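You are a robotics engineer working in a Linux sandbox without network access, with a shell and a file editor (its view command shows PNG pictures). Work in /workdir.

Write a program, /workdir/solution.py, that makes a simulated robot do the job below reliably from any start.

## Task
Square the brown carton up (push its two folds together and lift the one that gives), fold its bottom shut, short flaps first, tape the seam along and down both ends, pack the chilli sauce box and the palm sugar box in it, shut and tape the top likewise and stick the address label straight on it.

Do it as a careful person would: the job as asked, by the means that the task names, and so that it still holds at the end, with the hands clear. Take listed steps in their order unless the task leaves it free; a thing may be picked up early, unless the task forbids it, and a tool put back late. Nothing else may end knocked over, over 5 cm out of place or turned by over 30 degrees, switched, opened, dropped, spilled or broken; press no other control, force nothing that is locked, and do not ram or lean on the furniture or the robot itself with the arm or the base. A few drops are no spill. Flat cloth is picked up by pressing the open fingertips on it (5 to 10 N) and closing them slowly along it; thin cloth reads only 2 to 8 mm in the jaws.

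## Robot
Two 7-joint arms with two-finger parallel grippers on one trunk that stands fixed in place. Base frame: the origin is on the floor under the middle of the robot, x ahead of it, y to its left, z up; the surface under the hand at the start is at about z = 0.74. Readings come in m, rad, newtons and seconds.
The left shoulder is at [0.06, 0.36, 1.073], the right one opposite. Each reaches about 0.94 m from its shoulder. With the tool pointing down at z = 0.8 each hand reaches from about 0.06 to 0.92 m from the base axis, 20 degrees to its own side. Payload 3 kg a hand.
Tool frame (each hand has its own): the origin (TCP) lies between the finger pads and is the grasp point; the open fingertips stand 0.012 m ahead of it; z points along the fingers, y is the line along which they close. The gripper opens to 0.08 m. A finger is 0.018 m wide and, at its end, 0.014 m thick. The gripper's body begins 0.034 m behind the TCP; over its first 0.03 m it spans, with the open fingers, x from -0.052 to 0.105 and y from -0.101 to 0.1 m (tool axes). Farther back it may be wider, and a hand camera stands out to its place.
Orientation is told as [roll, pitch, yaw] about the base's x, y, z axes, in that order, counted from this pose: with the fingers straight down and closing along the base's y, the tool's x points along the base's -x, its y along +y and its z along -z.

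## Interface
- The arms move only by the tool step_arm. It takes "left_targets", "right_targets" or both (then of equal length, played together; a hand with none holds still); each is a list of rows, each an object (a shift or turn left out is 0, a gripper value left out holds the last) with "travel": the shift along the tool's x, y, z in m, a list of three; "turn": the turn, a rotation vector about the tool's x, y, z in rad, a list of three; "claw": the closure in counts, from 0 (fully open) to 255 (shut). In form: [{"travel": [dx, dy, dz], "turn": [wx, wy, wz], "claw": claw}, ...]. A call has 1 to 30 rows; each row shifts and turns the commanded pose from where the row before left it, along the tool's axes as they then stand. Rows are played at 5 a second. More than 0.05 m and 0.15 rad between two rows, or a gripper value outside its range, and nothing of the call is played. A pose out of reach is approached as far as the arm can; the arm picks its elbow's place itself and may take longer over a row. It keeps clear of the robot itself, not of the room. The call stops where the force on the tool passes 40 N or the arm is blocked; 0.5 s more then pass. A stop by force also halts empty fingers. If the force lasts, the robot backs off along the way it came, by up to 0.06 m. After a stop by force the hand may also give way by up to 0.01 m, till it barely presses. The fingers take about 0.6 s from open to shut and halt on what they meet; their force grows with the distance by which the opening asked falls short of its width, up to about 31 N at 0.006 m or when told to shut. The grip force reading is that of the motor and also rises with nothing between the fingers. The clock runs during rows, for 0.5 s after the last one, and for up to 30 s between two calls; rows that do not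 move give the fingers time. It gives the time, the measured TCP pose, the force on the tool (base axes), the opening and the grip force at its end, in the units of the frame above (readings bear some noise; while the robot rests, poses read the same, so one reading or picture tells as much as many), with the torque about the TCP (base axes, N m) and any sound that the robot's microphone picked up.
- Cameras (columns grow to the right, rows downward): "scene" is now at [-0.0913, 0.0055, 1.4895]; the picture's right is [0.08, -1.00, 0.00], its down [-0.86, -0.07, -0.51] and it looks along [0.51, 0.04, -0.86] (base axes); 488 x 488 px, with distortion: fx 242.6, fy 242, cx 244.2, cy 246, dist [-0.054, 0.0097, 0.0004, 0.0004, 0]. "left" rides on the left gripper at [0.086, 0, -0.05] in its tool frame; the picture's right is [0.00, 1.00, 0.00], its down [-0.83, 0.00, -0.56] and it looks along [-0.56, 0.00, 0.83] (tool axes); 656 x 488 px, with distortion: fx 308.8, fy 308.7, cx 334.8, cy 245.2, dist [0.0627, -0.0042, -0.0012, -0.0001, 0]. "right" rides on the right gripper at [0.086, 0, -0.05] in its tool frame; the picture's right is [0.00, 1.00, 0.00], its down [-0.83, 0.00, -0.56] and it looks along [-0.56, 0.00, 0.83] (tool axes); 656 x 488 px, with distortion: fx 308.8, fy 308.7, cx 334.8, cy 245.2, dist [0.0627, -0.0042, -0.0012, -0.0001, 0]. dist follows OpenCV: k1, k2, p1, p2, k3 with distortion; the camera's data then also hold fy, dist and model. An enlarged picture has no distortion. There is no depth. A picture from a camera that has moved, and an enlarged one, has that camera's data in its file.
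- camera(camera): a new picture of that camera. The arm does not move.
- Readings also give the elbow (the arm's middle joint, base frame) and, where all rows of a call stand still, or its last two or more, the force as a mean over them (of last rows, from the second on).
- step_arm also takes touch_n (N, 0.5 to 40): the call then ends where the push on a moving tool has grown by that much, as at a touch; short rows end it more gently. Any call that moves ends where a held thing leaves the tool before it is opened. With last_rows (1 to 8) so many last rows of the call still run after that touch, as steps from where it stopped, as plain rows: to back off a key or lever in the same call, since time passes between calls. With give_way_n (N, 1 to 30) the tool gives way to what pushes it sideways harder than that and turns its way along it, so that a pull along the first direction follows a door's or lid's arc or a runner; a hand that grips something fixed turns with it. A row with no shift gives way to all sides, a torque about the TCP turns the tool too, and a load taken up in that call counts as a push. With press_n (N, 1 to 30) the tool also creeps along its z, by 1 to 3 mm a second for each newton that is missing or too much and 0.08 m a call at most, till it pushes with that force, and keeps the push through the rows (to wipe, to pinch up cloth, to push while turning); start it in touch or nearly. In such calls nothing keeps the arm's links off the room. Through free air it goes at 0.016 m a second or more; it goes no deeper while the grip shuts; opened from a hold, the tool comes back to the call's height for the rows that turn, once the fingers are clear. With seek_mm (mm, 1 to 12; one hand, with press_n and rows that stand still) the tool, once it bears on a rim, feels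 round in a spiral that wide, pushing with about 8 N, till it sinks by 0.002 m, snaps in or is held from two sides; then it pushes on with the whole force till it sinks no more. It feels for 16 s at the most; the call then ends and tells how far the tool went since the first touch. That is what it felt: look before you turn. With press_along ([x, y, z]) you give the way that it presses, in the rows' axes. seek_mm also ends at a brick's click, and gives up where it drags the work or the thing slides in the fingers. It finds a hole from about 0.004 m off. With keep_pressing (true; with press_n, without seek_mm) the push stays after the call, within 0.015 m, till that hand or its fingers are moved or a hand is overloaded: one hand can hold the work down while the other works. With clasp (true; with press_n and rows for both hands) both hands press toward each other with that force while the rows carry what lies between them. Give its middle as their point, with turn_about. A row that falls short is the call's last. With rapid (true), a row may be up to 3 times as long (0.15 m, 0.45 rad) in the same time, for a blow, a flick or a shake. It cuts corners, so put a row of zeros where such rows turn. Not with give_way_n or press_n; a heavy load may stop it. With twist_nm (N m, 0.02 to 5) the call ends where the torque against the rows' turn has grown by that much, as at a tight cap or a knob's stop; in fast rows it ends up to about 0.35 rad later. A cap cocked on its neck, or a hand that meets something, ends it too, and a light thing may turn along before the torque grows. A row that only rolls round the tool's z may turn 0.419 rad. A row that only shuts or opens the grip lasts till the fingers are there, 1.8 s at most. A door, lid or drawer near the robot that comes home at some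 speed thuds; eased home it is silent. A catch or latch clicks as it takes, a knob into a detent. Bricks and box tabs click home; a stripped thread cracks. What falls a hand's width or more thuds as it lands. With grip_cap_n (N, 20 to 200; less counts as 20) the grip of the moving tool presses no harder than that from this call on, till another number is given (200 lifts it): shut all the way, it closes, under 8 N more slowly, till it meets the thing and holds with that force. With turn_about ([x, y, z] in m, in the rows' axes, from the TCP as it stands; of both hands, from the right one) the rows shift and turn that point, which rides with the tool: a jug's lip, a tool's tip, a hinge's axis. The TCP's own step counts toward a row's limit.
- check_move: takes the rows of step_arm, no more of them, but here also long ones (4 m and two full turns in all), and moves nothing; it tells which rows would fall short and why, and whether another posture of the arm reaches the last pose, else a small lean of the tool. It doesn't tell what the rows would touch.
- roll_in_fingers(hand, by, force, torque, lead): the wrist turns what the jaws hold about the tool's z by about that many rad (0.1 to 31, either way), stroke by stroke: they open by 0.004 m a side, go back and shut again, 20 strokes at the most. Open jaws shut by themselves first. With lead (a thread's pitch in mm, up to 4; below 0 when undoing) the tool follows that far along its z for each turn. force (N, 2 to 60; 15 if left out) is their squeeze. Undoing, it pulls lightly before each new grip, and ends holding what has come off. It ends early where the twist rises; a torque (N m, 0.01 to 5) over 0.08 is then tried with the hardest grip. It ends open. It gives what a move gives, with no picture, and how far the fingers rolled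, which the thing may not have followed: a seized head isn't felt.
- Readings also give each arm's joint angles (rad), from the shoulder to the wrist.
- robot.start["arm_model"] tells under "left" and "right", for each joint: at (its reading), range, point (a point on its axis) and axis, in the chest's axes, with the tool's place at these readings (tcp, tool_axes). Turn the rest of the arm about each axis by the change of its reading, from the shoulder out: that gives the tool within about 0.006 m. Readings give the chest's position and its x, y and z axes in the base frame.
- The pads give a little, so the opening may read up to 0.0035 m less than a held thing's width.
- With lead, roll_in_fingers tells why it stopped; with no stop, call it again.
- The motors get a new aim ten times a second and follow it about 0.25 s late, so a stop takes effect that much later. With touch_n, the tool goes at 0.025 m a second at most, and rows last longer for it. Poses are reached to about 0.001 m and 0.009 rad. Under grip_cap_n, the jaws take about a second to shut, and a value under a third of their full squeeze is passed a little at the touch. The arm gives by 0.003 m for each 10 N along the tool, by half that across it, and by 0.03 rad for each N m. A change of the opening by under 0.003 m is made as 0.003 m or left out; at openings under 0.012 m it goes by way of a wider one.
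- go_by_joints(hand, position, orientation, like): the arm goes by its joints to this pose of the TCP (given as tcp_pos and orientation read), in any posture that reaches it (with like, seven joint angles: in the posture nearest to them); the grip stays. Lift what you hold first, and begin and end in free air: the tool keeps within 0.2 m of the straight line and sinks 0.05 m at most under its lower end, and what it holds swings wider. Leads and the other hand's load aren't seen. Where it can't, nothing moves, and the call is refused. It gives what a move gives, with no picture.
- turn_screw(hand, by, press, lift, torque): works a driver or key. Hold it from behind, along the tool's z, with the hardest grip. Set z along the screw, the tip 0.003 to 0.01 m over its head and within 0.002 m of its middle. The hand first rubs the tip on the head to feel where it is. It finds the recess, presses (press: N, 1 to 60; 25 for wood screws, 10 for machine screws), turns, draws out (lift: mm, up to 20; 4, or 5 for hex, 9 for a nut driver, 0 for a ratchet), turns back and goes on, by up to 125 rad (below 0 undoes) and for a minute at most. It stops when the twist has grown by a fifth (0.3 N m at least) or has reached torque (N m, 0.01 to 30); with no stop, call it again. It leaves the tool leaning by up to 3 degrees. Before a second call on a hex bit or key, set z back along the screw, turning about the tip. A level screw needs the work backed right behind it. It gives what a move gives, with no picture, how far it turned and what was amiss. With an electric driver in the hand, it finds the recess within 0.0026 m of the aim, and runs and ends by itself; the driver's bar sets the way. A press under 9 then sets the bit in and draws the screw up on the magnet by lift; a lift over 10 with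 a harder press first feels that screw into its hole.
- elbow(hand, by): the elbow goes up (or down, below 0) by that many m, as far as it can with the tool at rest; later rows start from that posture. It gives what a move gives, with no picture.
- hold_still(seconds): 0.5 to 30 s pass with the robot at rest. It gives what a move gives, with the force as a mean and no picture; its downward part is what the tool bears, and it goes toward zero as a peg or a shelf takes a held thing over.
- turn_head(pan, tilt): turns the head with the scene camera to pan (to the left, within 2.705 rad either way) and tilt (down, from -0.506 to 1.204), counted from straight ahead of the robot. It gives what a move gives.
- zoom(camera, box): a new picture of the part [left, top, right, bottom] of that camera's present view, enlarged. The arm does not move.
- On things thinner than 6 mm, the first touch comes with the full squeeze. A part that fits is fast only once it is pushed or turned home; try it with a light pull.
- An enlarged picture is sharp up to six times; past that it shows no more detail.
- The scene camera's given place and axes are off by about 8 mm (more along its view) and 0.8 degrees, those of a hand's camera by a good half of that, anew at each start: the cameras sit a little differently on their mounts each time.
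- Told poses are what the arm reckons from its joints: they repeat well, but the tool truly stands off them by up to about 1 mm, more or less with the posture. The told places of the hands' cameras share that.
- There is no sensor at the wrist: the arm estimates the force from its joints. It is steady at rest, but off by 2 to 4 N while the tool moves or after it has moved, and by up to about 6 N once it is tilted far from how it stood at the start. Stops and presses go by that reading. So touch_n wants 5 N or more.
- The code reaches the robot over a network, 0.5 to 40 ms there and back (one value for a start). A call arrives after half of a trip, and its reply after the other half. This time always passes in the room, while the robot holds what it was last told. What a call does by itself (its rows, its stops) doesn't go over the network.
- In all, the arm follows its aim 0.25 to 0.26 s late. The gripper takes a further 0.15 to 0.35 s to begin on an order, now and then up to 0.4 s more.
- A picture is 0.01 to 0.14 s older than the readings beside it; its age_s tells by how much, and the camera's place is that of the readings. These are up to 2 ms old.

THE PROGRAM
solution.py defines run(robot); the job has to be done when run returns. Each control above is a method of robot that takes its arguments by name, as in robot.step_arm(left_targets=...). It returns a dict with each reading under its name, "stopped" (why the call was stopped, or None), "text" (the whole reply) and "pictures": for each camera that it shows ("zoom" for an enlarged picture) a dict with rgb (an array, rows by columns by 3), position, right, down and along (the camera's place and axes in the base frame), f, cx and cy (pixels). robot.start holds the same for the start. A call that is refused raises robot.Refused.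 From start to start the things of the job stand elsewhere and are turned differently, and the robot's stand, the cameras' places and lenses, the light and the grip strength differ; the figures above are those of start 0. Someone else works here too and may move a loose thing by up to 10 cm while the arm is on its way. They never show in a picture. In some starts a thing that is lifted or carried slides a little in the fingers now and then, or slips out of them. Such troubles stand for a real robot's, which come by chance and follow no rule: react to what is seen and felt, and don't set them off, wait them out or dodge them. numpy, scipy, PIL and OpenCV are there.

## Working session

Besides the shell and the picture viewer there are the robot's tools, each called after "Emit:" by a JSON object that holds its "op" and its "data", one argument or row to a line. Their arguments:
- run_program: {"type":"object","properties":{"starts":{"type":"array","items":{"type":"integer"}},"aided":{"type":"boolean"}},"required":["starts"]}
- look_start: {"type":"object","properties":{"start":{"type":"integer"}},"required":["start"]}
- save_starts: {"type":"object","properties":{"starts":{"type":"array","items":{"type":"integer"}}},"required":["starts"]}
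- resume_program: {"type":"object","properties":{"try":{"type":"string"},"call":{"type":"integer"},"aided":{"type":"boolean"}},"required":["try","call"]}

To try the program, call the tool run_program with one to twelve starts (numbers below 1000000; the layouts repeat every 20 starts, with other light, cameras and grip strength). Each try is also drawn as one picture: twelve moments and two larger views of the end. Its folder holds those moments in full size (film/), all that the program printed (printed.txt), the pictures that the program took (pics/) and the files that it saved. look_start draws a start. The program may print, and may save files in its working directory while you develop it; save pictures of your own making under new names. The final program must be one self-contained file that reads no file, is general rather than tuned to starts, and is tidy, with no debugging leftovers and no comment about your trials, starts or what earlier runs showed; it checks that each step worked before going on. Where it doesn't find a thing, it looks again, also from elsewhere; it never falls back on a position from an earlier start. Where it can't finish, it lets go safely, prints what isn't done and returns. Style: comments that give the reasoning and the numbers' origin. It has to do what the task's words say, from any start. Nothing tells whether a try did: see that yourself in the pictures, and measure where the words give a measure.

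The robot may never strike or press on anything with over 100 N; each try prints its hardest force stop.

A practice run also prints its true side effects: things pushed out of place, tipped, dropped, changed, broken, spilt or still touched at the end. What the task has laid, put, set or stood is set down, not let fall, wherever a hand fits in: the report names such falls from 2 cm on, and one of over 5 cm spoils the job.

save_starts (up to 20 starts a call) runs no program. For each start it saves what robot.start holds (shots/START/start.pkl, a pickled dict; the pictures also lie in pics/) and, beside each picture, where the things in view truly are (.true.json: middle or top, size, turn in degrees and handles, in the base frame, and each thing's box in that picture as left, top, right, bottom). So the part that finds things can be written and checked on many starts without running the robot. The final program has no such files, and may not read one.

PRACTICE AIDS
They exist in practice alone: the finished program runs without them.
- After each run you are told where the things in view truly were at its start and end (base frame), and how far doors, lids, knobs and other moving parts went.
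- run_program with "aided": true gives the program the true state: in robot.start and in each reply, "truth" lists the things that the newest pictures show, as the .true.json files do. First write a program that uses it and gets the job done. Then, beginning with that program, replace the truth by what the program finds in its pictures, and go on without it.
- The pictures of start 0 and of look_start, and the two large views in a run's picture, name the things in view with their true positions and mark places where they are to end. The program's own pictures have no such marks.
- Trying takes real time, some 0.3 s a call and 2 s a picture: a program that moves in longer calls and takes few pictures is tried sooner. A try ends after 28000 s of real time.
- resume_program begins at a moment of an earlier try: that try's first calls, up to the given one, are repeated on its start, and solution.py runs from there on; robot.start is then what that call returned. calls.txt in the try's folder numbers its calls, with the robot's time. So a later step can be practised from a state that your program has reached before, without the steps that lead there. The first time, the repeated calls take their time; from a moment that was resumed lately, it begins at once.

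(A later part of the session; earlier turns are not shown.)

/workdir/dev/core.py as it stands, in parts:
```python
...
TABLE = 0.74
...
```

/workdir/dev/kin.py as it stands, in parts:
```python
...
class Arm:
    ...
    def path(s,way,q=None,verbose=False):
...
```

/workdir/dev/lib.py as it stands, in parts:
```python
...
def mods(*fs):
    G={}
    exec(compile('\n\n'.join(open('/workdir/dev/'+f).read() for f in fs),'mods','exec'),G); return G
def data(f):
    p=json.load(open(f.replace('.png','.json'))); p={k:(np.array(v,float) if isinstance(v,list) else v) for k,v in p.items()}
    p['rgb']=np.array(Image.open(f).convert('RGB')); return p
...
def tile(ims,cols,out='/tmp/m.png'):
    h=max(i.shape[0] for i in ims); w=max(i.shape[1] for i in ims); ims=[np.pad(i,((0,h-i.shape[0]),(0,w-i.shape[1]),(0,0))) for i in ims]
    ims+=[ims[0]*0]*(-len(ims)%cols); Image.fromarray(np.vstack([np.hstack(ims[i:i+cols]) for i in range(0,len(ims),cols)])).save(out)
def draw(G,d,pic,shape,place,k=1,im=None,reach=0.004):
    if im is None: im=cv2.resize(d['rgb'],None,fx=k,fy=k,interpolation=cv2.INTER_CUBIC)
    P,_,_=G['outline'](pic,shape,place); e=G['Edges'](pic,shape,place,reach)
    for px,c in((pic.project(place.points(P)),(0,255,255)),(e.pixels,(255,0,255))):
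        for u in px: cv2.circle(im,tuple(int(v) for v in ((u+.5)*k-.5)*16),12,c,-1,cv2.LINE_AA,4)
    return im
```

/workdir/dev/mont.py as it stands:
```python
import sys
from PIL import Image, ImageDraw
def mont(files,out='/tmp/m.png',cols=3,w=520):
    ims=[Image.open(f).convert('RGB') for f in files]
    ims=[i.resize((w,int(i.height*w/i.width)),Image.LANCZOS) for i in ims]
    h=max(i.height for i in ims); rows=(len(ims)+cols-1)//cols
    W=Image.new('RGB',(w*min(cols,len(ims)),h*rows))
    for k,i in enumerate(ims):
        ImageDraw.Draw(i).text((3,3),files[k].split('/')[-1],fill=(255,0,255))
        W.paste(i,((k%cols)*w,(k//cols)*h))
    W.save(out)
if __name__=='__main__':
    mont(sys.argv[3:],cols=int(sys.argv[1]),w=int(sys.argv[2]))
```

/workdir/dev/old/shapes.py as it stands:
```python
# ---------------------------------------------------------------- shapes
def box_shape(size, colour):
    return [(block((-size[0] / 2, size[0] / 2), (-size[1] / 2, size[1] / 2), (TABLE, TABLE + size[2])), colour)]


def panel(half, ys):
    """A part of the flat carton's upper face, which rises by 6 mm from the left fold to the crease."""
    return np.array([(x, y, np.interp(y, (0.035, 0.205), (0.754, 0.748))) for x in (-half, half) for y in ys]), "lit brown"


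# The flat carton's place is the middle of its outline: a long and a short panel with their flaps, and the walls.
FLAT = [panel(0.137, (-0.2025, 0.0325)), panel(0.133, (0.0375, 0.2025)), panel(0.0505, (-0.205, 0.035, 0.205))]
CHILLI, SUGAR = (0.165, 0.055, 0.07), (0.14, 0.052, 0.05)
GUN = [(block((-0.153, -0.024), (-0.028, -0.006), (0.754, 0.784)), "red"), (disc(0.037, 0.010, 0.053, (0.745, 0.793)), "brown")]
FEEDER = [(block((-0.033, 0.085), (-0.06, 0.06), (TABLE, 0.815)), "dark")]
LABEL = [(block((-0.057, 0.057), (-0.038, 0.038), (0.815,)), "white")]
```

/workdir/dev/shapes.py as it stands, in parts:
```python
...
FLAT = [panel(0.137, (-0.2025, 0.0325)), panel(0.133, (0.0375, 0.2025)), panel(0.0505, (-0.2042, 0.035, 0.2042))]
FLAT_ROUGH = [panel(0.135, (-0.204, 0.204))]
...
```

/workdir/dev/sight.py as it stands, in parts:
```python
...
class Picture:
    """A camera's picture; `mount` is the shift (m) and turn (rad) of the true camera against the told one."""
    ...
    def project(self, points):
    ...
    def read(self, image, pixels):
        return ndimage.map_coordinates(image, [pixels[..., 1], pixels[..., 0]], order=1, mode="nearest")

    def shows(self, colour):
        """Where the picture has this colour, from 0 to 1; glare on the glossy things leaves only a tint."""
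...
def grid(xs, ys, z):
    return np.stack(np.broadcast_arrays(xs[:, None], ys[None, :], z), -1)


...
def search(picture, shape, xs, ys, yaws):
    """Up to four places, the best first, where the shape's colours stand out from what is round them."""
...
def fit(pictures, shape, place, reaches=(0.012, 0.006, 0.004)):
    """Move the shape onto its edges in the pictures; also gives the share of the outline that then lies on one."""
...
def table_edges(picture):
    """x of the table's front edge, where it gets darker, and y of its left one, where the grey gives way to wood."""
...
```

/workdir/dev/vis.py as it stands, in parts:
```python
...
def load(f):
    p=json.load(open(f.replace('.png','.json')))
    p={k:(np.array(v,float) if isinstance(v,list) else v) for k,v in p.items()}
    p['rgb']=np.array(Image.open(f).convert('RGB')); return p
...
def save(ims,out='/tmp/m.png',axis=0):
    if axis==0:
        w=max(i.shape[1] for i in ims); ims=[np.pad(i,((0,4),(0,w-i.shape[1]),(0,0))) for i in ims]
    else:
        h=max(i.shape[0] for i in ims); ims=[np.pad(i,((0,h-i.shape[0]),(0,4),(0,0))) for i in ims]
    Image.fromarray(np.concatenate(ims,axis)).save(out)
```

```bash
cd /workdir/dev && cat job.py lib.py findset.py; ls ../runs/129_start1007/pics; ls ../runs/129_start1015/pics | tr '\n' ' '
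```

```text
# ---------------------------------------------------------------- the job
class Job:
    def __init__(self, robot):
        self.robot, self.arms = robot, Arms(robot)
        self.flat = Thing("flat carton", [FLAT], range(-90, 90, 4), [FLAT_ROUGH])
        self.gun = Thing("tape gun", GUN_SHAPES, range(-180, 180, 6), GUN_ROUGHS, 0.45)  # right of the red box, which looks like it
        self.label = Thing("address label", [LABEL], range(-60, 61, 5))
        self.feeder = Thing("label feeder", [FEEDER], ())
        self.chilli, self.sugar = Box("chilli sauce box", CHILLI, "red"), Box("palm sugar box", SUGAR, "yellow")
        self.chilli.beside, self.sugar.beside = [self.sugar, self.feeder, self.label], [self.chilli, self.feeder, self.label]
        self.eyes = self.work = self.carton = self.gun_home = None

    def steps(self):
        return [("make room for the carton", self.prepare),
                ("square the carton up", self.square_up),
                ("fold its bottom shut", lambda: self.shut(RIM_BOTTOM_UP)),
                ("tape its bottom", lambda: self.tape(RIM_BOTTOM_UP)),
                ("turn it upright", self.turn_upright),
                ("pack the chilli sauce box", lambda: self.pack(self.chilli, 1, 18, 0.8205)),
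                ("pack the palm sugar box", lambda: self.pack(self.sugar, -1, 9, 0.808)),
                ("fold its top shut", lambda: self.shut(RIM_UPRIGHT)),
                ("tape its top", lambda: self.tape(RIM_UPRIGHT)),
                ("stick the label on", self.stick_label)]

    def see_carton(self, shape, state, near=None):
        self.arms.withdraw()
        self.carton = self.eyes.locate(shape, Sleeve(near) if near else self.carton, state)

    def see_held_carton(self, rim):
        self.carton = self.eyes.locate(shut_shape(rim), self.carton, "shut", in_view=0.6)

    def prepare(self):
        self.arms.withdraw()
        self.eyes = Eyes(self.robot, self.arms)
        self.eyes.calibrate(self.flat)
        self.make_room()

    def make_room(self):
        """Park the boxes and slide the carton to the work place, one at a time, looking afresh after each."""
        eyes = self.eyes
        for _ in range(8):
            self.gun_home, self.feeder.place = eyes.find(self.gun), eyes.find(self.label)
            for thing in (self.chilli, self.sugar, self.flat):
                eyes.find(thing)
            fixed = self.feeder.footprint() + self.gun.footprint()
            best = choose_work_place(eyes.front, fixed)
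            if not (self.work and self.work.near(best, 0.025, 6)):
                self.work = best
            goal = self.work.moved(0, -0.085)  # the flat carton's middle, with its lower long wall on the work place
            way = choose_sliding_way(self.flat.place, goal, fixed)
            for box, room in ((self.sugar, WORK_ROOM), (self.chilli, WORK_ROOM + WRIST_ROOM)):
                taken = placed(self.work, room) + [footprint(FLAT_ROUGH, place)[0] for place in way]
                if gap(box.footprint(), taken) < 0.005:
                    spot = choose_parking(box, taken, eyes.front, eyes.left)
                    if not box.place.near(spot, 0.02, 180):
                        try:
                            park_box(self.arms, eyes, box, spot)
                            box.place = spot
                        except (Slipped, Blocked):
                            self.arms.release("left")
                        self.arms.withdraw("left")
                        break
            else:
                if self.flat.place.near(goal, 0.008, 2):
                    return
                with suppress(Blocked):
                    slide_flat(self.arms, way)
                self.arms.withdraw()
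        raise Trouble("the work place does not come clear")

    def square_up(self):
        for _ in range(3):
            crease = self.flat.place.moved(0, -0.035)  # between the two lower walls
            if take_folds(self.arms, crease):
                break
            self.arms.withdraw()
            self.make_room()
        else:
            raise Trouble("the folds do not come between the hands")
        open_sleeve(self.arms, crease)
        self.carton = Sleeve(self.flat.place.moved(0, 0.06), 17, lying=True)
        self.see_carton(LYING, "opened")
        stand_bottom_up(self.arms, self.carton, self.work)
        self.see_carton(open_shape(RIM_BOTTOM_UP), "standing on its flaps", self.work)
        spread(self.arms, self.carton, RIM_BOTTOM_UP, both=False)
        self.see_carton(open_shape(RIM_BOTTOM_UP, (0, 45)), "standing with its far flap spread")

    def shut(self, rim):
        arms, shape = self.arms, open_shape(rim, (45 * (rim == RIM_UPRIGHT), 45))
        for _ in range(3):
            with suppress(Blocked):
                fold_short_flaps(arms, self.carton, rim)
                fold_near_flap(arms, self.carton, rim)
                break
            self.see_carton(shape, "open")  # it has slid away from under the fingers
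            swivel(arms, self.carton, self.work, HALF_LONG + BOARD, rim)
            self.see_carton(shape, "back at the work place", self.work)
        else:
            raise Trouble("the flaps do not stay down")
        fold_far_flap(arms, self.carton, rim)
        self.see_held_carton(rim)

    def tape(self, rim):
        """One strip up the right end and along the seam; then the carton is turned round for the other end."""
        shape = shut_shape(rim)
        self.strip(rim, 0.112)
        self.see_carton(shape, "held shut by the tape")
        turn_round(self.arms, self.carton, self.work, rim + BOARD)
        self.see_carton(shape, "turned round", self.work)
        hold_seam(self.arms, self.carton, rim, 9)
        self.strip(rim, -0.06)
        self.see_carton(shape, "held shut by the tape")

    def strip(self, rim, until):
        """Lay a strip while the left hand holds the flaps; where it fails, another goes over it."""
        arms, eyes = self.arms, self.eyes
        for _ in range(8):
            try:
                self.fetch_gun()
                grip = see_grip(arms, eyes)
                if grip.slide < 0.02:  # else it is put down and taken afresh
                    lay_strip(arms, self.carton, rim, grip, until)
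                    grip = see_grip(arms, eyes)
                put_gun(arms, self.gun_home, self.carton.yaw, grip)
            except (Slipped, Blocked):
                arms.release("right")
            self.tidy_gun()
            self.see_held_carton(rim)
            if tape_lies(arms, eyes, self.carton, rim, 0.105):
                return
            hold_seam(arms, self.carton, rim, 7)
        raise Trouble("the tape does not lie along the seam")

    def fetch_gun(self):
        left_at = self.gun.place
        grip_gun(self.arms, self.eyes, self.gun)
        if not self.gun.place.near(left_at, 0.02, 10):  # someone has put it elsewhere, and there it shall stay
            self.gun_home = self.gun.place
        self.arms.go("right", raising_way(self.gun.place, self.carton.yaw, Grip())[1:], step=0.03)

    def tidy_gun(self):
        for _ in range(12):
            self.arms.grip("right", OPEN)
            self.arms.withdraw("right")
            if self.eyes.find(self.gun, ["right"]).near(self.gun_home, 0.02, 10) and self.gun.shape is GUN:
                return
            with suppress(Slipped, Blocked):
                right_gun(self.arms, self.eyes, self.gun, self.gun_home)
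        raise Trouble("the gun does not come back to its place")

    def turn_upright(self):
        stand_upright(self.arms, self.carton, self.work)
        self.see_carton(open_shape(RIM_UPRIGHT), "upright", self.work)
        spread(self.arms, self.carton, RIM_UPRIGHT, both=True)
        self.see_carton(open_shape(RIM_UPRIGHT, (45, 45)), "upright with its flaps spread")

    def pack(self, box, *how):
        arms, eyes, shape = self.arms, self.eyes, open_shape(RIM_UPRIGHT, (45, 45))
        for _ in range(4):
            eyes.find(box)
            try:
                grip_box(arms, eyes, box, PACKING_DEPTH)
                arms.shift("left", (1.02 - arms.aim["left"][0][2]) * Z, step=0.03)
                self.carton = eyes.locate(shape, self.carton, "open for packing", in_view=0.6)
                pack_box(arms, box, self.carton, *how)
            except (Slipped, Blocked):
                arms.release("left")
            done = packed(arms, eyes, box, self.carton)
            self.see_carton(shape, "open for packing")
            if done:
                box.place = None
                return
        raise Trouble(f"the {box.name} is not in the carton")

    def stick_label(self):
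        arms, eyes, top = self.arms, self.eyes, RIM_UPRIGHT + BOARD
        room = placed(eyes.find(self.label), LABEL_ROOM)
        clear = next(place for y in np.arange(0, 1, 0.01) for place in [self.carton.changed(0, -y, 0)]
                     if gap(footprint(shut_shape(RIM_UPRIGHT), place), room) > 0.01)
        if not clear.near(self.carton, 0.005, 1):
            swivel(arms, self.carton, clear, HALF_LONG + BOARD, top)
            self.see_carton(shut_shape(RIM_UPRIGHT), "clear of the feeder", clear)
        for _ in range(3):
            spot = self.carton.moved(0.045, 0).turned(-90)  # on the far flap, which carries all of it
            with suppress(Slipped):
                if fit([eyes.close_up(LABEL, self.label.place)], LABEL, self.label.place)[1] > 0.6:
                    take_label(arms, eyes, self.label)
                else:  # neither on the feeder nor on the carton, it clings to a finger
                    arms.grip("left", SHUT)
                    arms.swing("left", label_hand(spot, -0.12, 1.05, 20), LABEL_POSTURE)
                lay_label(arms, spot, top)
                press_label(arms, spot, top)
            self.see_carton(shut_shape(RIM_UPRIGHT), "shut")
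            slant = label_slant(eyes, self.carton.moved(0.045, 0).turned(-90), top)
            if slant is not None:
                if slant > 5:
                    raise Trouble(f"the label lies {slant:.0f} degrees askew")
                return
        raise Trouble("the label does not come onto the carton")

    def let_go(self):
        for hand in HANDS:
            with suppress(Trouble, self.robot.Refused):
                self.arms.release(hand)
                self.arms.withdraw(hand)


def run(robot):
    job = Job(robot)
    steps = job.steps()
    for done, (_, step) in enumerate(steps):
        try:
            step()
        except (Trouble, robot.Refused) as trouble:
            job.let_go()
            print(f"Stopped, since {trouble}.  Not done: {'; '.join(name for name, _ in steps[done:])}.")
            return
    print("The carton is packed, taped and labelled.")
import json,glob,pickle,sys,time
import numpy as np, cv2
from PIL import Image
def mods(*fs):
    G={}
    exec(compile('\n\n'.join(open('/workdir/dev/'+f).read() for f in fs),'mods','exec'),G); return G
def data(f):
    p=json.load(open(f.replace('.png','.json'))); p={k:(np.array(v,float) if isinstance(v,list) else v) for k,v in p.items()}
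    p['rgb']=np.array(Image.open(f).convert('RGB')); return p
def things(pat): return {t['name']:t for f in sorted(glob.glob(pat))[::-1] for t in json.load(open(f))['things']}
def tile(ims,cols,out='/tmp/m.png'):
    h=max(i.shape[0] for i in ims); w=max(i.shape[1] for i in ims); ims=[np.pad(i,((0,h-i.shape[0]),(0,w-i.shape[1]),(0,0))) for i in ims]
    ims+=[ims[0]*0]*(-len(ims)%cols); Image.fromarray(np.vstack([np.hstack(ims[i:i+cols]) for i in range(0,len(ims),cols)])).save(out)
def draw(G,d,pic,shape,place,k=1,im=None,reach=0.004):
    if im is None: im=cv2.resize(d['rgb'],None,fx=k,fy=k,interpolation=cv2.INTER_CUBIC)
    P,_,_=G['outline'](pic,shape,place); e=G['Edges'](pic,shape,place,reach)
    for px,c in((pic.project(place.points(P)),(0,255,255)),(e.pixels,(255,0,255))):
        for u in px: cv2.circle(im,tuple(int(v) for v in ((u+.5)*k-.5)*16),12,c,-1,cv2.LINE_AA,4)
    return im
import sys,re; sys.path.insert(0,'/workdir/dev')
from lib import *
G=mods('core.py','sight.py','shapes.py'); globals().update({k:v for k,v in G.items() if k[0]!='_'})
src=open('/workdir/dev/wrap.py').read(); exec(src[src.index('def true_place'):src.index('def err')])
TH={'flat carton':(FLAT_ROUGH,range(-90,90,4)),'tape gun':(GUN,range(-180,180,6)),'address label':(LABEL,range(-60,61,5)),'chilli sauce box':(box_shape(CHILLI,'red'),range(-90,90,5)),'palm sugar box':(box_shape(SUGAR,'yellow'),range(-90,90,5))}
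def one(a):
    f,T,names=a; pic=Picture(data(f),np.zeros(6)); front,left=table_edges(pic); o=[]
    for n in names:
        Q=true_place(T,n)
        if not Q: o.append('?'); continue
        r=[i for i,P in enumerate(search(pic,TH[n][0],(front,front+.55),(left-1.2,left),TH[n][1])) if np.linalg.norm(P.origin-Q.origin)<0.04 and abs(wrap(P.yaw-Q.yaw,180))<8]
        o.append(str(r[0]) if r else 'X')
    return f.split('/')[3]+'/'+f.split('/')[-1][:3]+':'+''.join(o)
if __name__=='__main__':
    names=[n for n in TH if len(sys.argv)<3 or sys.argv[2] in n]; jobs=[]
    for run in sorted(glob.glob('/workdir/runs/'+sys.argv[1])):
        try: T=pickle.load(open(run+'/truth.pkl','rb'))
        except Exception: continue
        zs=sorted(glob.glob(run+'/pics/*_scene.png'))[1:]; calls=[]
        for l in open(run+'/trace.txt'):
            w=l.split()
            if l.startswith('# STEP 1'): break
            if len(w)>1 and w[1]=='camera' and w[-1]=='scene': calls.append(int(w[0]))
        for k in {0,len(calls)-1}: jobs.append((zs[k],T[calls[k]][1],names))
    if sys.argv[1]=='shots': jobs=[('/workdir/shots/%d/pics/000_scene.png'%i,things('/workdir/shots/%d/pics/*.true.json'%i),names) for i in range(20)]
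    from multiprocessing import Pool
    print(*Pool(2).map(one,jobs))
000_left.json
000_left.png
000_right.json
000_right.png
000_scene.json
000_scene.png
007_scene.json
007_scene.png
008_scene.json
008_scene.png
009_zoom.json
009_zoom.png
010_zoom.json
010_zoom.png
011_zoom.json
011_zoom.png
012_zoom.json
012_zoom.png
014_left.json
014_left.png
016_left.json
016_left.png
021_right.json
021_right.png
023_right.json
023_right.png
000_left.json 000_left.png 000_right.json 000_right.png 000_scene.json 000_scene.png 007_scene.json 007_scene.png 008_scene.json 008_scene.png 009_zoom.json 009_zoom.png 010_zoom.json 010_zoom.png 012_left.json 012_left.png 015_left.json 015_left.png 020_right.json 020_right.png 022_right.json 022_right.png 026_scene.json 026_scene.png 027_zoom.json 027_zoom.png 028_scene.json 028_scene.png 029_zoom.json 029_zoom.png 030_scene.json 030_scene.png 031_zoom.json 031_zoom.png 032_scene.json 032_scene.png 033_zoom.json 033_zoom.png 034_scene.json 034_scene.png 035_zoom.json 035_zoom.png 036_zoom.json 036_zoom.png 038_left.json 038_left.png 043_left.json 043_left.png 051_zoom.json 051_zoom.png 052_zoom.json 052_zoom.png 053_zoom.json 053_zoom.png 054_zoom.json 054_zoom.png 055_zoom.json 055_zoom.png 058_left.json 058_left.png 062_left.json 062_left.png 070_zoom.json 070_zoom.png 071_zoom.json 071_zoom.png 072_zoom.json 072_zoom.png 073_zoom.json 073_zoom.png 074_zoom.json 074_zoom.png 087_zoom.json 087_zoom.png 089_zoom.json 089_zoom.png 090_zoom.json 090_zoom.png 091_zoom.json 091_zoom.png 092_zoom.json 092_zoom.png 093_scene.json 093_scene.png 094_zoom.json 094_zoom.png 126_zoom.json 126_zoom.png 144_zoom.json 144_zoom.png 157_zoom.json 157_zoom.png 205_zoom.json 205_zoom.png 209_right.json 209_right.png 215_right.json 215_right.png 234_right.json 234_right.png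 242_zoom.json 242_zoom.png 243_zoom.json 243_zoom.png 246_right.json 246_right.png 249_zoom.json 249_zoom.png 273_zoom.json 273_zoom.png 284_right.json 284_right.png 290_right.json 290_right.png 305_right.json 305_right.png 313_zoom.json 313_zoom.png 314_zoom.json 314_zoom.png 316_right.json 316_right.png 322_zoom.json 322_zoom.png 347_zoom.json 347_zoom.png 358_zoom.json 358_zoom.png 359_zoom.json 359_zoom.png 361_left.json 361_left.png 368_zoom.json 368_zoom.png 369_scene.json 369_scene.png 370_zoom.json 370_zoom.png 374_left.json 374_left.png 377_zoom.json 377_zoom.png 378_zoom.json 378_zoom.png 382_left.json 382_left.png 385_zoom.json 385_zoom.png 386_zoom.json 386_zoom.png 391_left.json 391_left.png 394_zoom.json 394_zoom.png 395_zoom.json 395_zoom.png 399_left.json 399_left.png 402_zoom.json 402_zoom.png 
```

```bash
cd /workdir/dev && cat core.py
```

```text
"""Set up a flat carton, pack two boxes in it, tape it shut and label it.

Every thing is found by fitting the outline of its shape to the cameras' pictures, and each step is
checked the same way, or by force, grip width or sound.  The carton is first slid to a work place that
both arms reach well.  It is squared there, stood on its top flaps while the bottom is shut and taped,
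and then turned upright.  Lengths are in m, angles in degrees, forces in N.
"""
from contextlib import suppress

import cv2
import numpy as np
from scipy import ndimage, optimize
from scipy.spatial.transform import Rotation

X, Y, Z = np.eye(3)
HANDS = ("left", "right")
TABLE = 0.74
TIP = 0.012  # the fingertips stand this far ahead of the TCP
OPEN, SHUT = 0, 255


class Trouble(Exception):
    """A step did not come out as it should."""


class Blocked(Trouble):
    """A hand did not get where it was to go."""


class Short(Blocked):
    """A pose is out of the arm's reach."""


class Declined(Blocked):
    """The robot refused a call, or broke it off."""


class Slipped(Trouble):
    """The held thing left the fingers."""


# ---------------------------------------------------------------- geometry

def sin(degrees):
    return np.sin(np.radians(degrees))


def cos(degrees):
    return np.cos(np.radians(degrees))


def unit(v):
    return np.asarray(v, float) / np.linalg.norm(v)


def rot(axis, degrees):
    return Rotation.from_rotvec(unit(axis) * np.radians(degrees)).as_matrix()


def wrap(degrees, period=360):
    return (degrees + period / 2) % period - period / 2


def at_height(p, z):
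    return np.array([p[0], p[1], z])


def down(yaw=0):
    """Fingers straight down; at yaw 0 they close along y and the camera is on the robot's side."""
    return rot(Z, yaw) @ np.diag([-1.0, 1.0, -1.0])


def leaning(outward, lean):
    """Wrist leant `lean` degrees toward the level direction `outward`, camera on that side."""
    z = -cos(lean) * Z - sin(lean) * outward
    x = cos(lean) * outward - sin(lean) * Z
    return np.column_stack([x, np.cross(z, x), z])


def claw(opening):
    return int(round(255 * max(1 - opening / 0.08, 0)))


def raised(pose, by, *closure):
    return (pose[0] + by * Z, pose[1], *closure)


class Place:
    """A spot on the table with a heading: local x and y are shifted and turned, z stays the height."""
    SLACK = np.array([0.001, 0.001, 0.3])  # changes of about the same weight in a fit

    def __init__(self, x, y, yaw=0.0):
        self.origin = np.array([x, y, 0.0])
        self.yaw = yaw
        self.axes = rot(Z, yaw)

    def __call__(self, *p):
        return self.origin + self.axes @ np.ravel(p)

    def points(self, local):
        return self.origin + local @ self.axes.T

    def local(self, p):
        return (np.asarray(p) - self.origin) @ self.axes

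    def way(self, poses):
        return [(self(p), self.axes @ R, *rest) for p, R, *rest in poses]

    def toward(self, other, share):
        spot = self.origin + share * (other.origin - self.origin)
        return Place(*spot[:2], self.yaw + share * (other.yaw - self.yaw))

    def changed(self, x, y, yaw):
        return Place(self.origin[0] + x, self.origin[1] + y, self.yaw + yaw)

    def moved(self, x, y):
        return Place(*self(x, y, 0)[:2], self.yaw)

    def turned(self, degrees):
        return self.changed(0, 0, degrees)

    def near(self, other, distance, degrees):
        return np.linalg.norm(self.origin - other.origin) < distance and abs(wrap(self.yaw - other.yaw)) < degrees


# ---------------------------------------------------------------- motion
SHOULDER = {"left": np.array([0.06, 0.36, 0]), "right": np.array([0.06, -0.36, 0])}
REST = {"left": (np.array([0.42, 0.33, 1.11]), down()), "right": (np.array([0.45, -0.52, 1.14]), down())}
ELBOW_UP = (0, -0.1, 0, 2.4, 0, 0.85, 0)


class Arms:
    """Turns poses in the base frame into the relative rows of step_arm."""

    def __init__(self, robot):
        self.robot = robot
        self.reading = robot.start
        self.aim = {hand: self.pose(hand) for hand in HANDS}

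    def pose(self, hand):
        turn = Rotation.from_euler("xyz", self.reading[hand + "_orientation"]).as_matrix()
        return np.array(self.reading[hand + "_tcp_pos"]), turn @ down()

    def force(self, hand):
        return np.array(self.reading[hand + "_contact_force"])

    def width(self, hand):
        return self.reading[hand + "_width"]

    def holds(self, hand):
        return self.reading[hand + "_finger_force"] > 10 and self.width(hand) > 0.01

    def heard(self, sound):
        return any(sound in line for line in self.reading["text"].splitlines() if line.startswith("heard"))

    def move(self, left=None, right=None, step=0.045, turn=0.14, **options):
        """Go through the poses (position, axes[, claw]) in straight lines, both hands in step.

        `step` (m) and `turn` (rad) are the longest row, at 5 rows a second.  Returns True where
        an asked-for touch ended the move; any other stop, or falling short, raises Trouble.
        """
        ways = {hand: way if isinstance(way, list) else [way]
                for hand, way in zip(HANDS, (left, right)) if way is not None}
        rows = {hand: [] for hand in ways}
        poses = {hand: [self.aim[hand]] for hand in ways}
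        for goals in zip(*ways.values()):
            legs = []
            for hand, goal in zip(ways, goals):
                p, R = poses[hand][-1]
                legs.append((hand, p, R, goal[0] - p, Rotation.from_matrix(R.T @ goal[1]).as_rotvec(), goal[2:]))
            count = max(max(np.linalg.norm(leg[3]) / step, np.linalg.norm(leg[4]) / turn) for leg in legs)
            count = max(1, int(np.ceil(count - 1e-6)))
            for hand, p, R, shift, spin, closure in legs:
                for i in range(1, count + 1):
                    row = {"travel": (poses[hand][-1][1].T @ shift / count).tolist(), "turn": (spin / count).tolist()}
                    if closure and i == 1:
                        row["claw"] = int(closure[0])
                    rows[hand].append(row)
                    poses[hand].append((p + shift * i / count, R @ Rotation.from_rotvec(spin * i / count).as_matrix()))
        total = len(next(iter(rows.values())))
        for first in range(0, total, 30):
            for hand in ways:
                self.aim[hand] = poses[hand][min(first + 30, total)]
            if self.order(self.robot.step_arm, ways, **{hand + "_targets": rows[hand][first:first + 30] for hand in ways}, **options):
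                return True
        return False

    def bend(self, step, **ways):
        """Go slowly from pose to pose, since creases resist a quick bend; one that stops the arms is tried again at half the speed."""
        for goals in zip(*ways.values()):
            try:
                self.move(**dict(zip(ways, goals)), step=step)
            except Blocked:
                self.move(**dict(zip(ways, goals)), step=step / 2)

    def order(self, control, moved, **arguments):
        """Make a call that moves these hands.  Where it ends early, the next rows go on from where they are."""
        try:
            self.reading = control(**arguments)
        except self.robot.Refused as refusal:
            self.reading = self.robot.hold_still(seconds=0.5)
            self.aim.update({hand: self.pose(hand) for hand in moved})
            raise Declined(str(refusal))
        stopped = self.reading["stopped"]
        short = [line for hand in moved for line in self.reading["text"].splitlines()
                 if line.startswith(hand + " hand out of reach") and self.off_aim(hand, 0.003)]
        if stopped or short:
            self.aim.update({hand: self.pose(hand) for hand in (HANDS if stopped else moved)})
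        if stopped and "left the tool" in stopped:
            raise Slipped(stopped)
        if stopped and "touch_n" not in arguments:
            raise Blocked(stopped)
        if short:
            raise Short(" ".join(short))
        return bool(stopped)

    def swing(self, hand, pose, like):
        """Go by the joints, into the posture nearest to `like`, so that what follows starts well within their range.

        Where the robot finds no way, the posture is taken up earlier, and the rest of the way is straight.
        """
        turn = Rotation.from_matrix(pose[1] @ down().T).as_euler("xyz").tolist()
        for early in (0, 0.3, 0.6, 1):
            p = pose[0] + early * (self.aim[hand][0] - pose[0])
            with suppress(Declined):
                self.order(self.robot.go_by_joints, [hand], hand=hand, position=p.tolist(), orientation=turn, like=list(like))
                self.aim[hand] = self.pose(hand)
                break
        if early:
            self.go(hand, pose[:2])

    def off_aim(self, hand, distance):
        (p, R), (aim_p, aim_R) = self.pose(hand), self.aim[hand]
        return np.linalg.norm(p - aim_p) > distance or Rotation.from_matrix(R.T @ aim_R).magnitude() > 10 * distance

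    def go(self, hand, way, **options):
        return self.move(**{hand: way}, **options)

    def shifted(self, hand, by, *closure):
        p, R = self.aim[hand]
        return (p + by, R, *closure)

    def shift(self, hand, by, **options):
        return self.go(hand, self.shifted(hand, by), **options)

    def grip(self, hand, closure):
        self.order(self.robot.step_arm, [hand], **{hand + "_targets": [{"claw": int(closure)}]})
        return self.width(hand)

    def release(self, hand):
        """Lower what the hand still holds till it stands, and open the fingers."""
        if self.holds(hand):
            p, R = self.aim[hand]
            with suppress(Blocked, Slipped):
                self.go(hand, (at_height(p, TABLE + 0.025), R), step=0.004, touch_n=6)
        self.grip(hand, OPEN)

    def withdraw(self, *hands):
        """Up over everything on the table, then out of the head's view.

        The way up is straight, unless the arm is too stretched for that.  Only the second half of the
        way back goes by the joints, since the hand may then sink by 5 cm and swing wide.
        """
        for hand in hands or HANDS:
            (p, R), rest = self.aim[hand], REST[hand][0]
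            if np.linalg.norm(p - rest) > 0.005:
                for slant in (0, 0.2):
                    with suppress(Short):
                        self.go(hand, [(at_height(p + slant * (rest - p), max(p[2], 1.05)), R), (at_height((p + rest) / 2, 1.12), R)])
                    if self.aim[hand][0][2] > 1.04:
                        break
                self.swing(hand, REST[hand], ELBOW_UP)
```

```bash
cd /workdir/dev && cat > /tmp/a.py <<'E'
import sys; sys.path.insert(0,'/workdir/dev')
from lib import *
G=mods('core.py','sight.py','shapes.py'); globals().update({k:v for k,v in G.items() if k[0]!='_'})
d='/workdir/runs/129_start1007/pics/'
D=data(d+'008_scene.png'); pic=Picture(D,np.zeros(6)); front,left=table_edges(pic); print(front,left)
gs=search(pic,FLAT_ROUGH,(front,front+.57),(left-1.28,left+.05),range(-90,90,4))
print([(g.origin.round(3),g.yaw) for g in gs])
Dz=data(d+'009_zoom.png'); z=Picture(Dz,np.zeros(6))
P,s=fit([z],FLAT,gs[0]); print(P.origin,P.yaw,s)
ims=[draw(G,Dz,z,FLAT,gs[0],1,reach=0.012),draw(G,Dz,z,FLAT,P,1)]
P2,s=fit([z],FLAT,gs[0],reaches=(0.03,0.02,0.012,0.006,0.004)); print(P2.origin,P2.yaw,s)
ims+=[draw(G,Dz,z,FLAT,P2,1),np.uint8(np.dstack([pic.shows('lit brown')*255]*3))]
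tile(ims,2)
E
python3 /tmp/a.py; grep -A12 -i "carton" ../runs/129_start1007/pics/000_scene.json | head -5; ls ../runs/129_start1007
```

```text
0.5640000000000004 0.47
[(array([ 0.564, -0.122,  0.   ]), -2), (array([ 0.876, -0.81 ,  0.   ]), -22), (array([0.564, 0.518, 0.   ]), 22), (array([ 0.588, -0.81 ,  0.   ]), -78)]
[ 0.59414924 -0.11654295  0.        ] 2.955784643220057 0.19287833827893175
[ 0.5158617  -0.12269299  0.        ] 1.7843386173121178 0.5192878338278932
calls.txt
film
film.png
pics
printed.txt
solution.py
```

View /tmp/m.png

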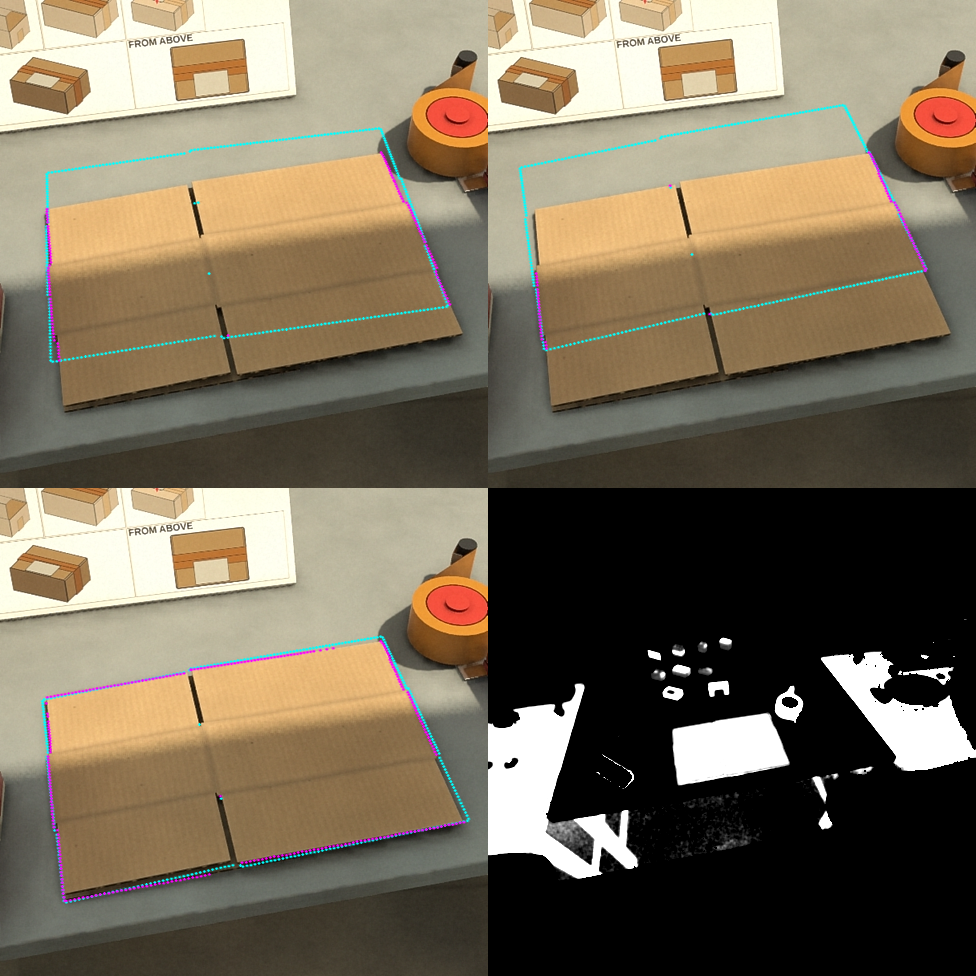

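```bash
cd /workdir/dev && cat > edgeset.py <<'E'
import sys,re,os; sys.path.insert(0,'/workdir/dev')
from lib import *
G=mods('core.py','sight.py','shapes.py'); globals().update({k:v for k,v in G.items() if k[0]!='_'})
def files():
    out={}
    for run in sorted(glob.glob('/workdir/runs/*_start*')):
        s=int(re.search(r'start(\d+)',run).group(1))
        for f in sorted(glob.glob(run+'/pics/00[1-9]_scene.png')):
            a=json.load(open(f.replace('.png','.json')))['along']
            if a[1]<-0.05: out[s]=f; break
    return out
if __name__=='__main__':
    F=files(); by={}
    for s,f in F.items():
        by.setdefault(s%20,[]).append((s,*np.round(table_edges(Picture(data(f),np.zeros(6))),3)))
    for k in sorted(by): print(k,' '.join('%d:%.3f/%.2f'%t for t in sorted(by[k])))
E
python3 edgeset.py; rm -f /tmp/m.png; python3 mont.py 1 900 ../runs/129_start1007/pics/007_scene.png
```

```text
0 0:0.302/0.49 100:0.316/0.47 200:0.320/0.46 400:0.328/0.52 600:0.320/0.46 800:0.324/0.47 900:0.322/0.45
1 1:0.384/0.46 21:0.386/0.47 301:0.388/0.46 601:0.368/0.46 801:0.396/0.47 901:0.358/0.46
2 2:0.466/0.42 302:0.458/0.42 402:0.474/0.42 602:0.456/0.42 802:0.448/0.42 1002:0.444/0.40
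3 3:0.432/0.36 303:0.410/0.37 403:0.412/0.37 603:0.398/0.35 703:0.418/0.37 903:0.426/0.38
4 4:0.420/0.38 24:0.406/0.38 104:0.442/0.39 204:0.408/0.37 404:0.420/0.39 604:0.412/0.36 804:0.442/0.39 904:0.414/0.35 1004:0.418/0.39
5 5:0.416/0.42 305:0.418/0.44 505:0.418/0.44 805:0.418/0.39 1005:0.420/0.42
6 6:0.480/0.38 106:0.468/0.37 206:0.464/0.37 606:0.462/0.37 706:0.454/0.37 906:0.464/0.38 1006:0.462/0.37
7 307:0.360/0.49 407:0.362/0.47 607:0.364/0.46 707:0.372/0.46 807:0.362/0.48 1007:0.564/0.47
8 308:0.374/0.42 508:0.384/0.44 808:0.362/0.42 1008:0.378/0.43
9 309:0.362/0.39 509:0.368/0.36 909:0.388/0.39
10 10:0.394/0.26 110:0.426/0.29 210:0.396/0.26 310:0.414/0.28 410:0.410/0.28 810:0.430/0.29 910:0.428/0.28
11 211:0.414/0.33 411:0.434/0.33 811:0.436/0.31 1011:0.420/0.31
12 212:0.320/0.31 512:0.304/0.32 712:0.314/0.32 912:0.332/0.35
13 313:0.384/0.32 413:0.382/0.33 613:0.374/0.33 813:0.350/0.32 1013:0.360/0.35
14 214:0.374/0.32 414:0.370/0.34 714:0.368/0.32 914:0.378/0.32 1014:0.380/0.31
15 315:0.416/0.34 515:0.412/0.32 815:0.414/0.33 1015:0.436/0.33
16 316:0.376/0.33 516:0.354/0.32 616:0.354/0.31 816:0.356/0.34 1016:0.356/0.32
17 117:0.362/0.27 217:0.352/0.27 417:0.356/0.26 617:0.368/0.27 917:0.372/0.30
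18 218:0.332/0.39 418:0.326/0.38 718:0.338/0.37 918:0.318/0.38
19 19:0.314/0.27 119:0.308/0.27 219:0.318/0.27 319:0.296/0.25 419:0.312/0.29 719:0.312/0.29 919:0.308/0.28 1019:0.336/0.27
```

View /tmp/m.png

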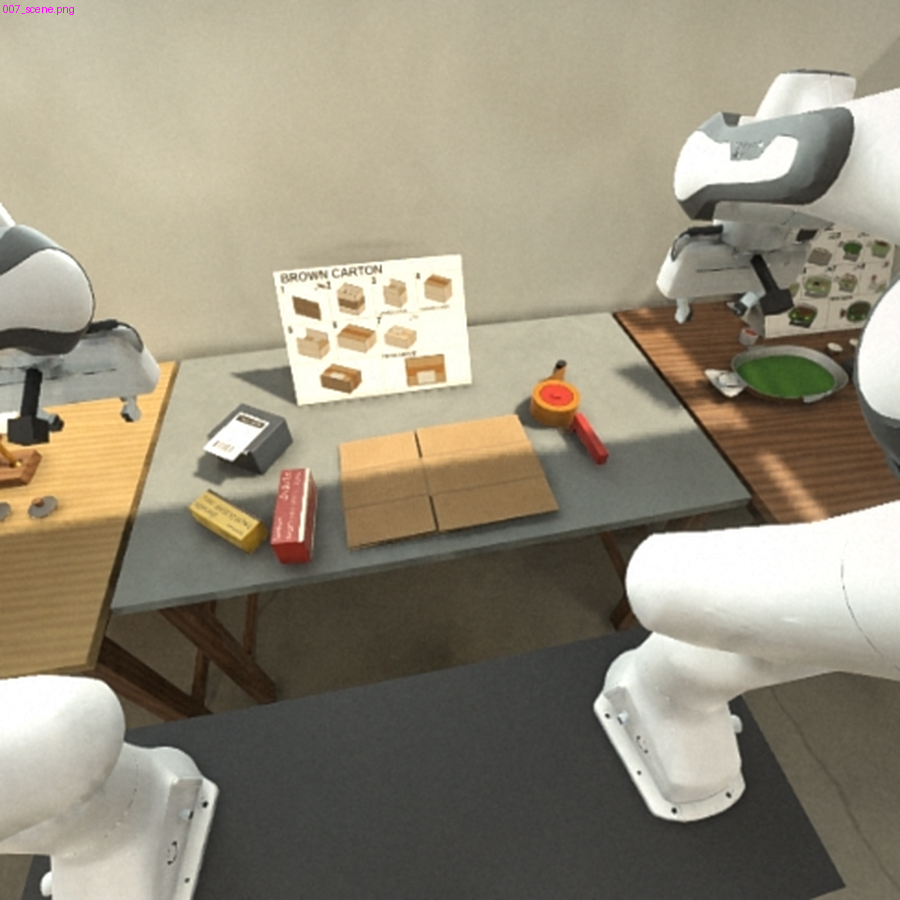

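```bash
cd /workdir/dev && cat > /tmp/a.py <<'E'
import sys; sys.path.insert(0,'/workdir/dev')
from edgeset import *
F=files(); rows=[]; P={}
for s in sorted(F,key=lambda s:(s%20,s)):
    D=data(F[s]); pic=Picture(D,np.zeros(6)); fr,left=table_edges(pic)
    if s==1007: fr=0.362
    xs,ys=fr+np.arange(-0.2,0.3,0.002),np.arange(-0.45,0.2,0.005)
    px=pic.project(grid(xs,ys,TABLE))
    rgb=np.stack([np.median(pic.read(D['rgb'][...,c].astype(float),px),1) for c in range(3)],-1)
    rows.append(np.repeat(np.repeat(rgb[None],7,0),4,1))
    xs=np.arange(0.15,0.65,0.002)
    light = np.log(np.median(pic.read(pic.light, pic.project(grid(xs, ys, TABLE))), 1))
    sc=2 * light[22:] - light[18:-4] - light[:-22] - np.abs(light[22:] - np.log(pic.table_light)); x=xs[20:-2]
    near=np.abs(x-fr)<0.03
    P[s]=(sc[near].max(),sc[~near&(x<fr)].max(),sc[~near&(x>fr)].max(),x[~near&(x>fr)][sc[~near&(x>fr)].argmax()]-fr)
Image.fromarray(np.uint8(np.vstack(rows))).save('/tmp/m.png')
for s in sorted(P,key=lambda s:P[s][0]-max(P[s][1:3]))[:14]: print(s,np.round(P[s],2))
E
python3 /tmp/a.py
```

```text
1007 [ 0.46 -0.63  0.55  0.2 ]
707 [ 0.89 -0.64  0.6   0.08]
302 [ 0.8  -0.73  0.39  0.03]
904 [ 0.78 -0.53  0.28  0.06]
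1002 [ 1.47 -0.92  0.96  0.03]
801 [ 1.2  -0.93  0.69  0.03]
603 [ 0.95 -0.45  0.43  0.09]
119 [ 0.94 -0.5   0.41  0.03]
1011 [ 1.02 -0.56  0.48  0.03]
1015 [ 0.9  -0.43  0.34  0.03]
912 [ 1.02 -0.51  0.46  0.03]
319 [ 0.9  -0.48  0.34  0.03]
900 [ 1.25 -0.77  0.68  0.03]
212 [ 1.26 -0.88  0.69  0.03]
```

View /tmp/m.png

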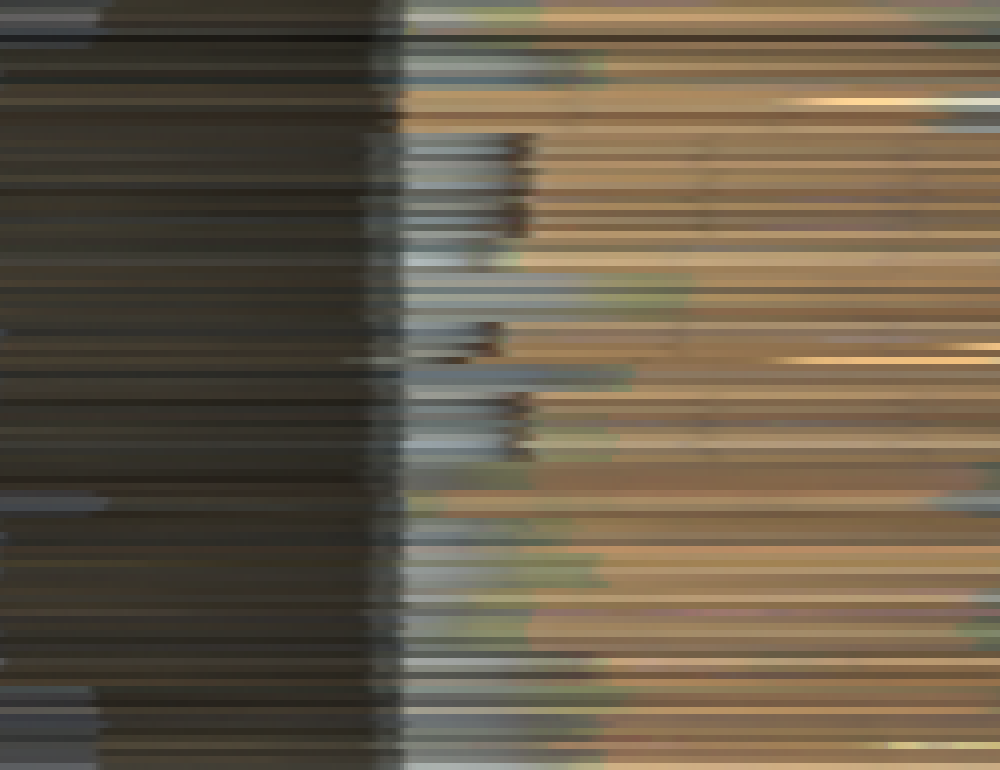

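```bash
cd /workdir/dev && cat > /tmp/a.py <<'E'
import sys; sys.path.insert(0,'/workdir/dev')
from edgeset import *
F=files(); P={}
for s in sorted(F,key=lambda s:(s%20,s)):
    D=data(F[s]); pic=Picture(D,np.zeros(6)); fr,left=table_edges(pic)
    if s==1007: fr=0.362
    xs,ys=np.arange(0.15,0.65,0.002),np.arange(-0.45,0.2,0.005)
    light = np.log(np.median(pic.read(pic.light, pic.project(grid(xs, ys, TABLE))), 1))
    st=2 * light[22:] - light[18:-4] - light[:-22]; sc=st - np.abs(light[22:] - np.log(pic.table_light)); x=xs[20:-2]
    near=np.abs(x-fr)<0.03
    P[s]=(sc[near].max(),sc[~near&(x<fr)].max(),st[near].max(),st[~near&(x<fr)].max())
A=np.array(list(P.values())); K=np.array(list(P))
print('true score min',[(K[i],A[i,0].round(2)) for i in A[:,0].argsort()[:6]])
print('before score max',[(K[i],A[i,1].round(2)) for i in A[:,1].argsort()[::-1][:6]])
print('true step min',[(K[i],A[i,2].round(2)) for i in A[:,2].argsort()[:6]])
print('before step max',[(K[i],A[i,3].round(2)) for i in A[:,3].argsort()[::-1][:6]])
E
python3 /tmp/a.py | sed 's/np\.[a-z0-9]*//g'; rm -f /tmp/m.png; cd ../runs/129_start1015/pics; python3 /workdir/dev/mont.py 4 400 007_scene.png 038_left.png 043_left.png 058_left.png 062_left.png 093_scene.png 358_zoom.png 361_left.png 369_scene.png 374_left.png 382_left.png 399_left.png
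```

```text
true score min [((1007), (0.46)), ((904), (0.78)), ((302), (0.8)), ((707), (0.89)), ((419), (0.9)), ((1015), (0.9))]
before score max [((906), (-0.42)), ((1015), (-0.43)), ((603), (-0.45)), ((19), (-0.48)), ((319), (-0.48)), ((604), (-0.48))]
true step min [((904), (0.86)), ((1015), (0.9)), ((419), (0.91)), ((1007), (0.93)), ((319), (0.94)), ((617), (0.94))]
before step max [((1007), (0.31)), ((912), (0.12)), ((119), (0.08)), ((906), (0.08)), ((4), (0.08)), ((418), (0.07))]
```

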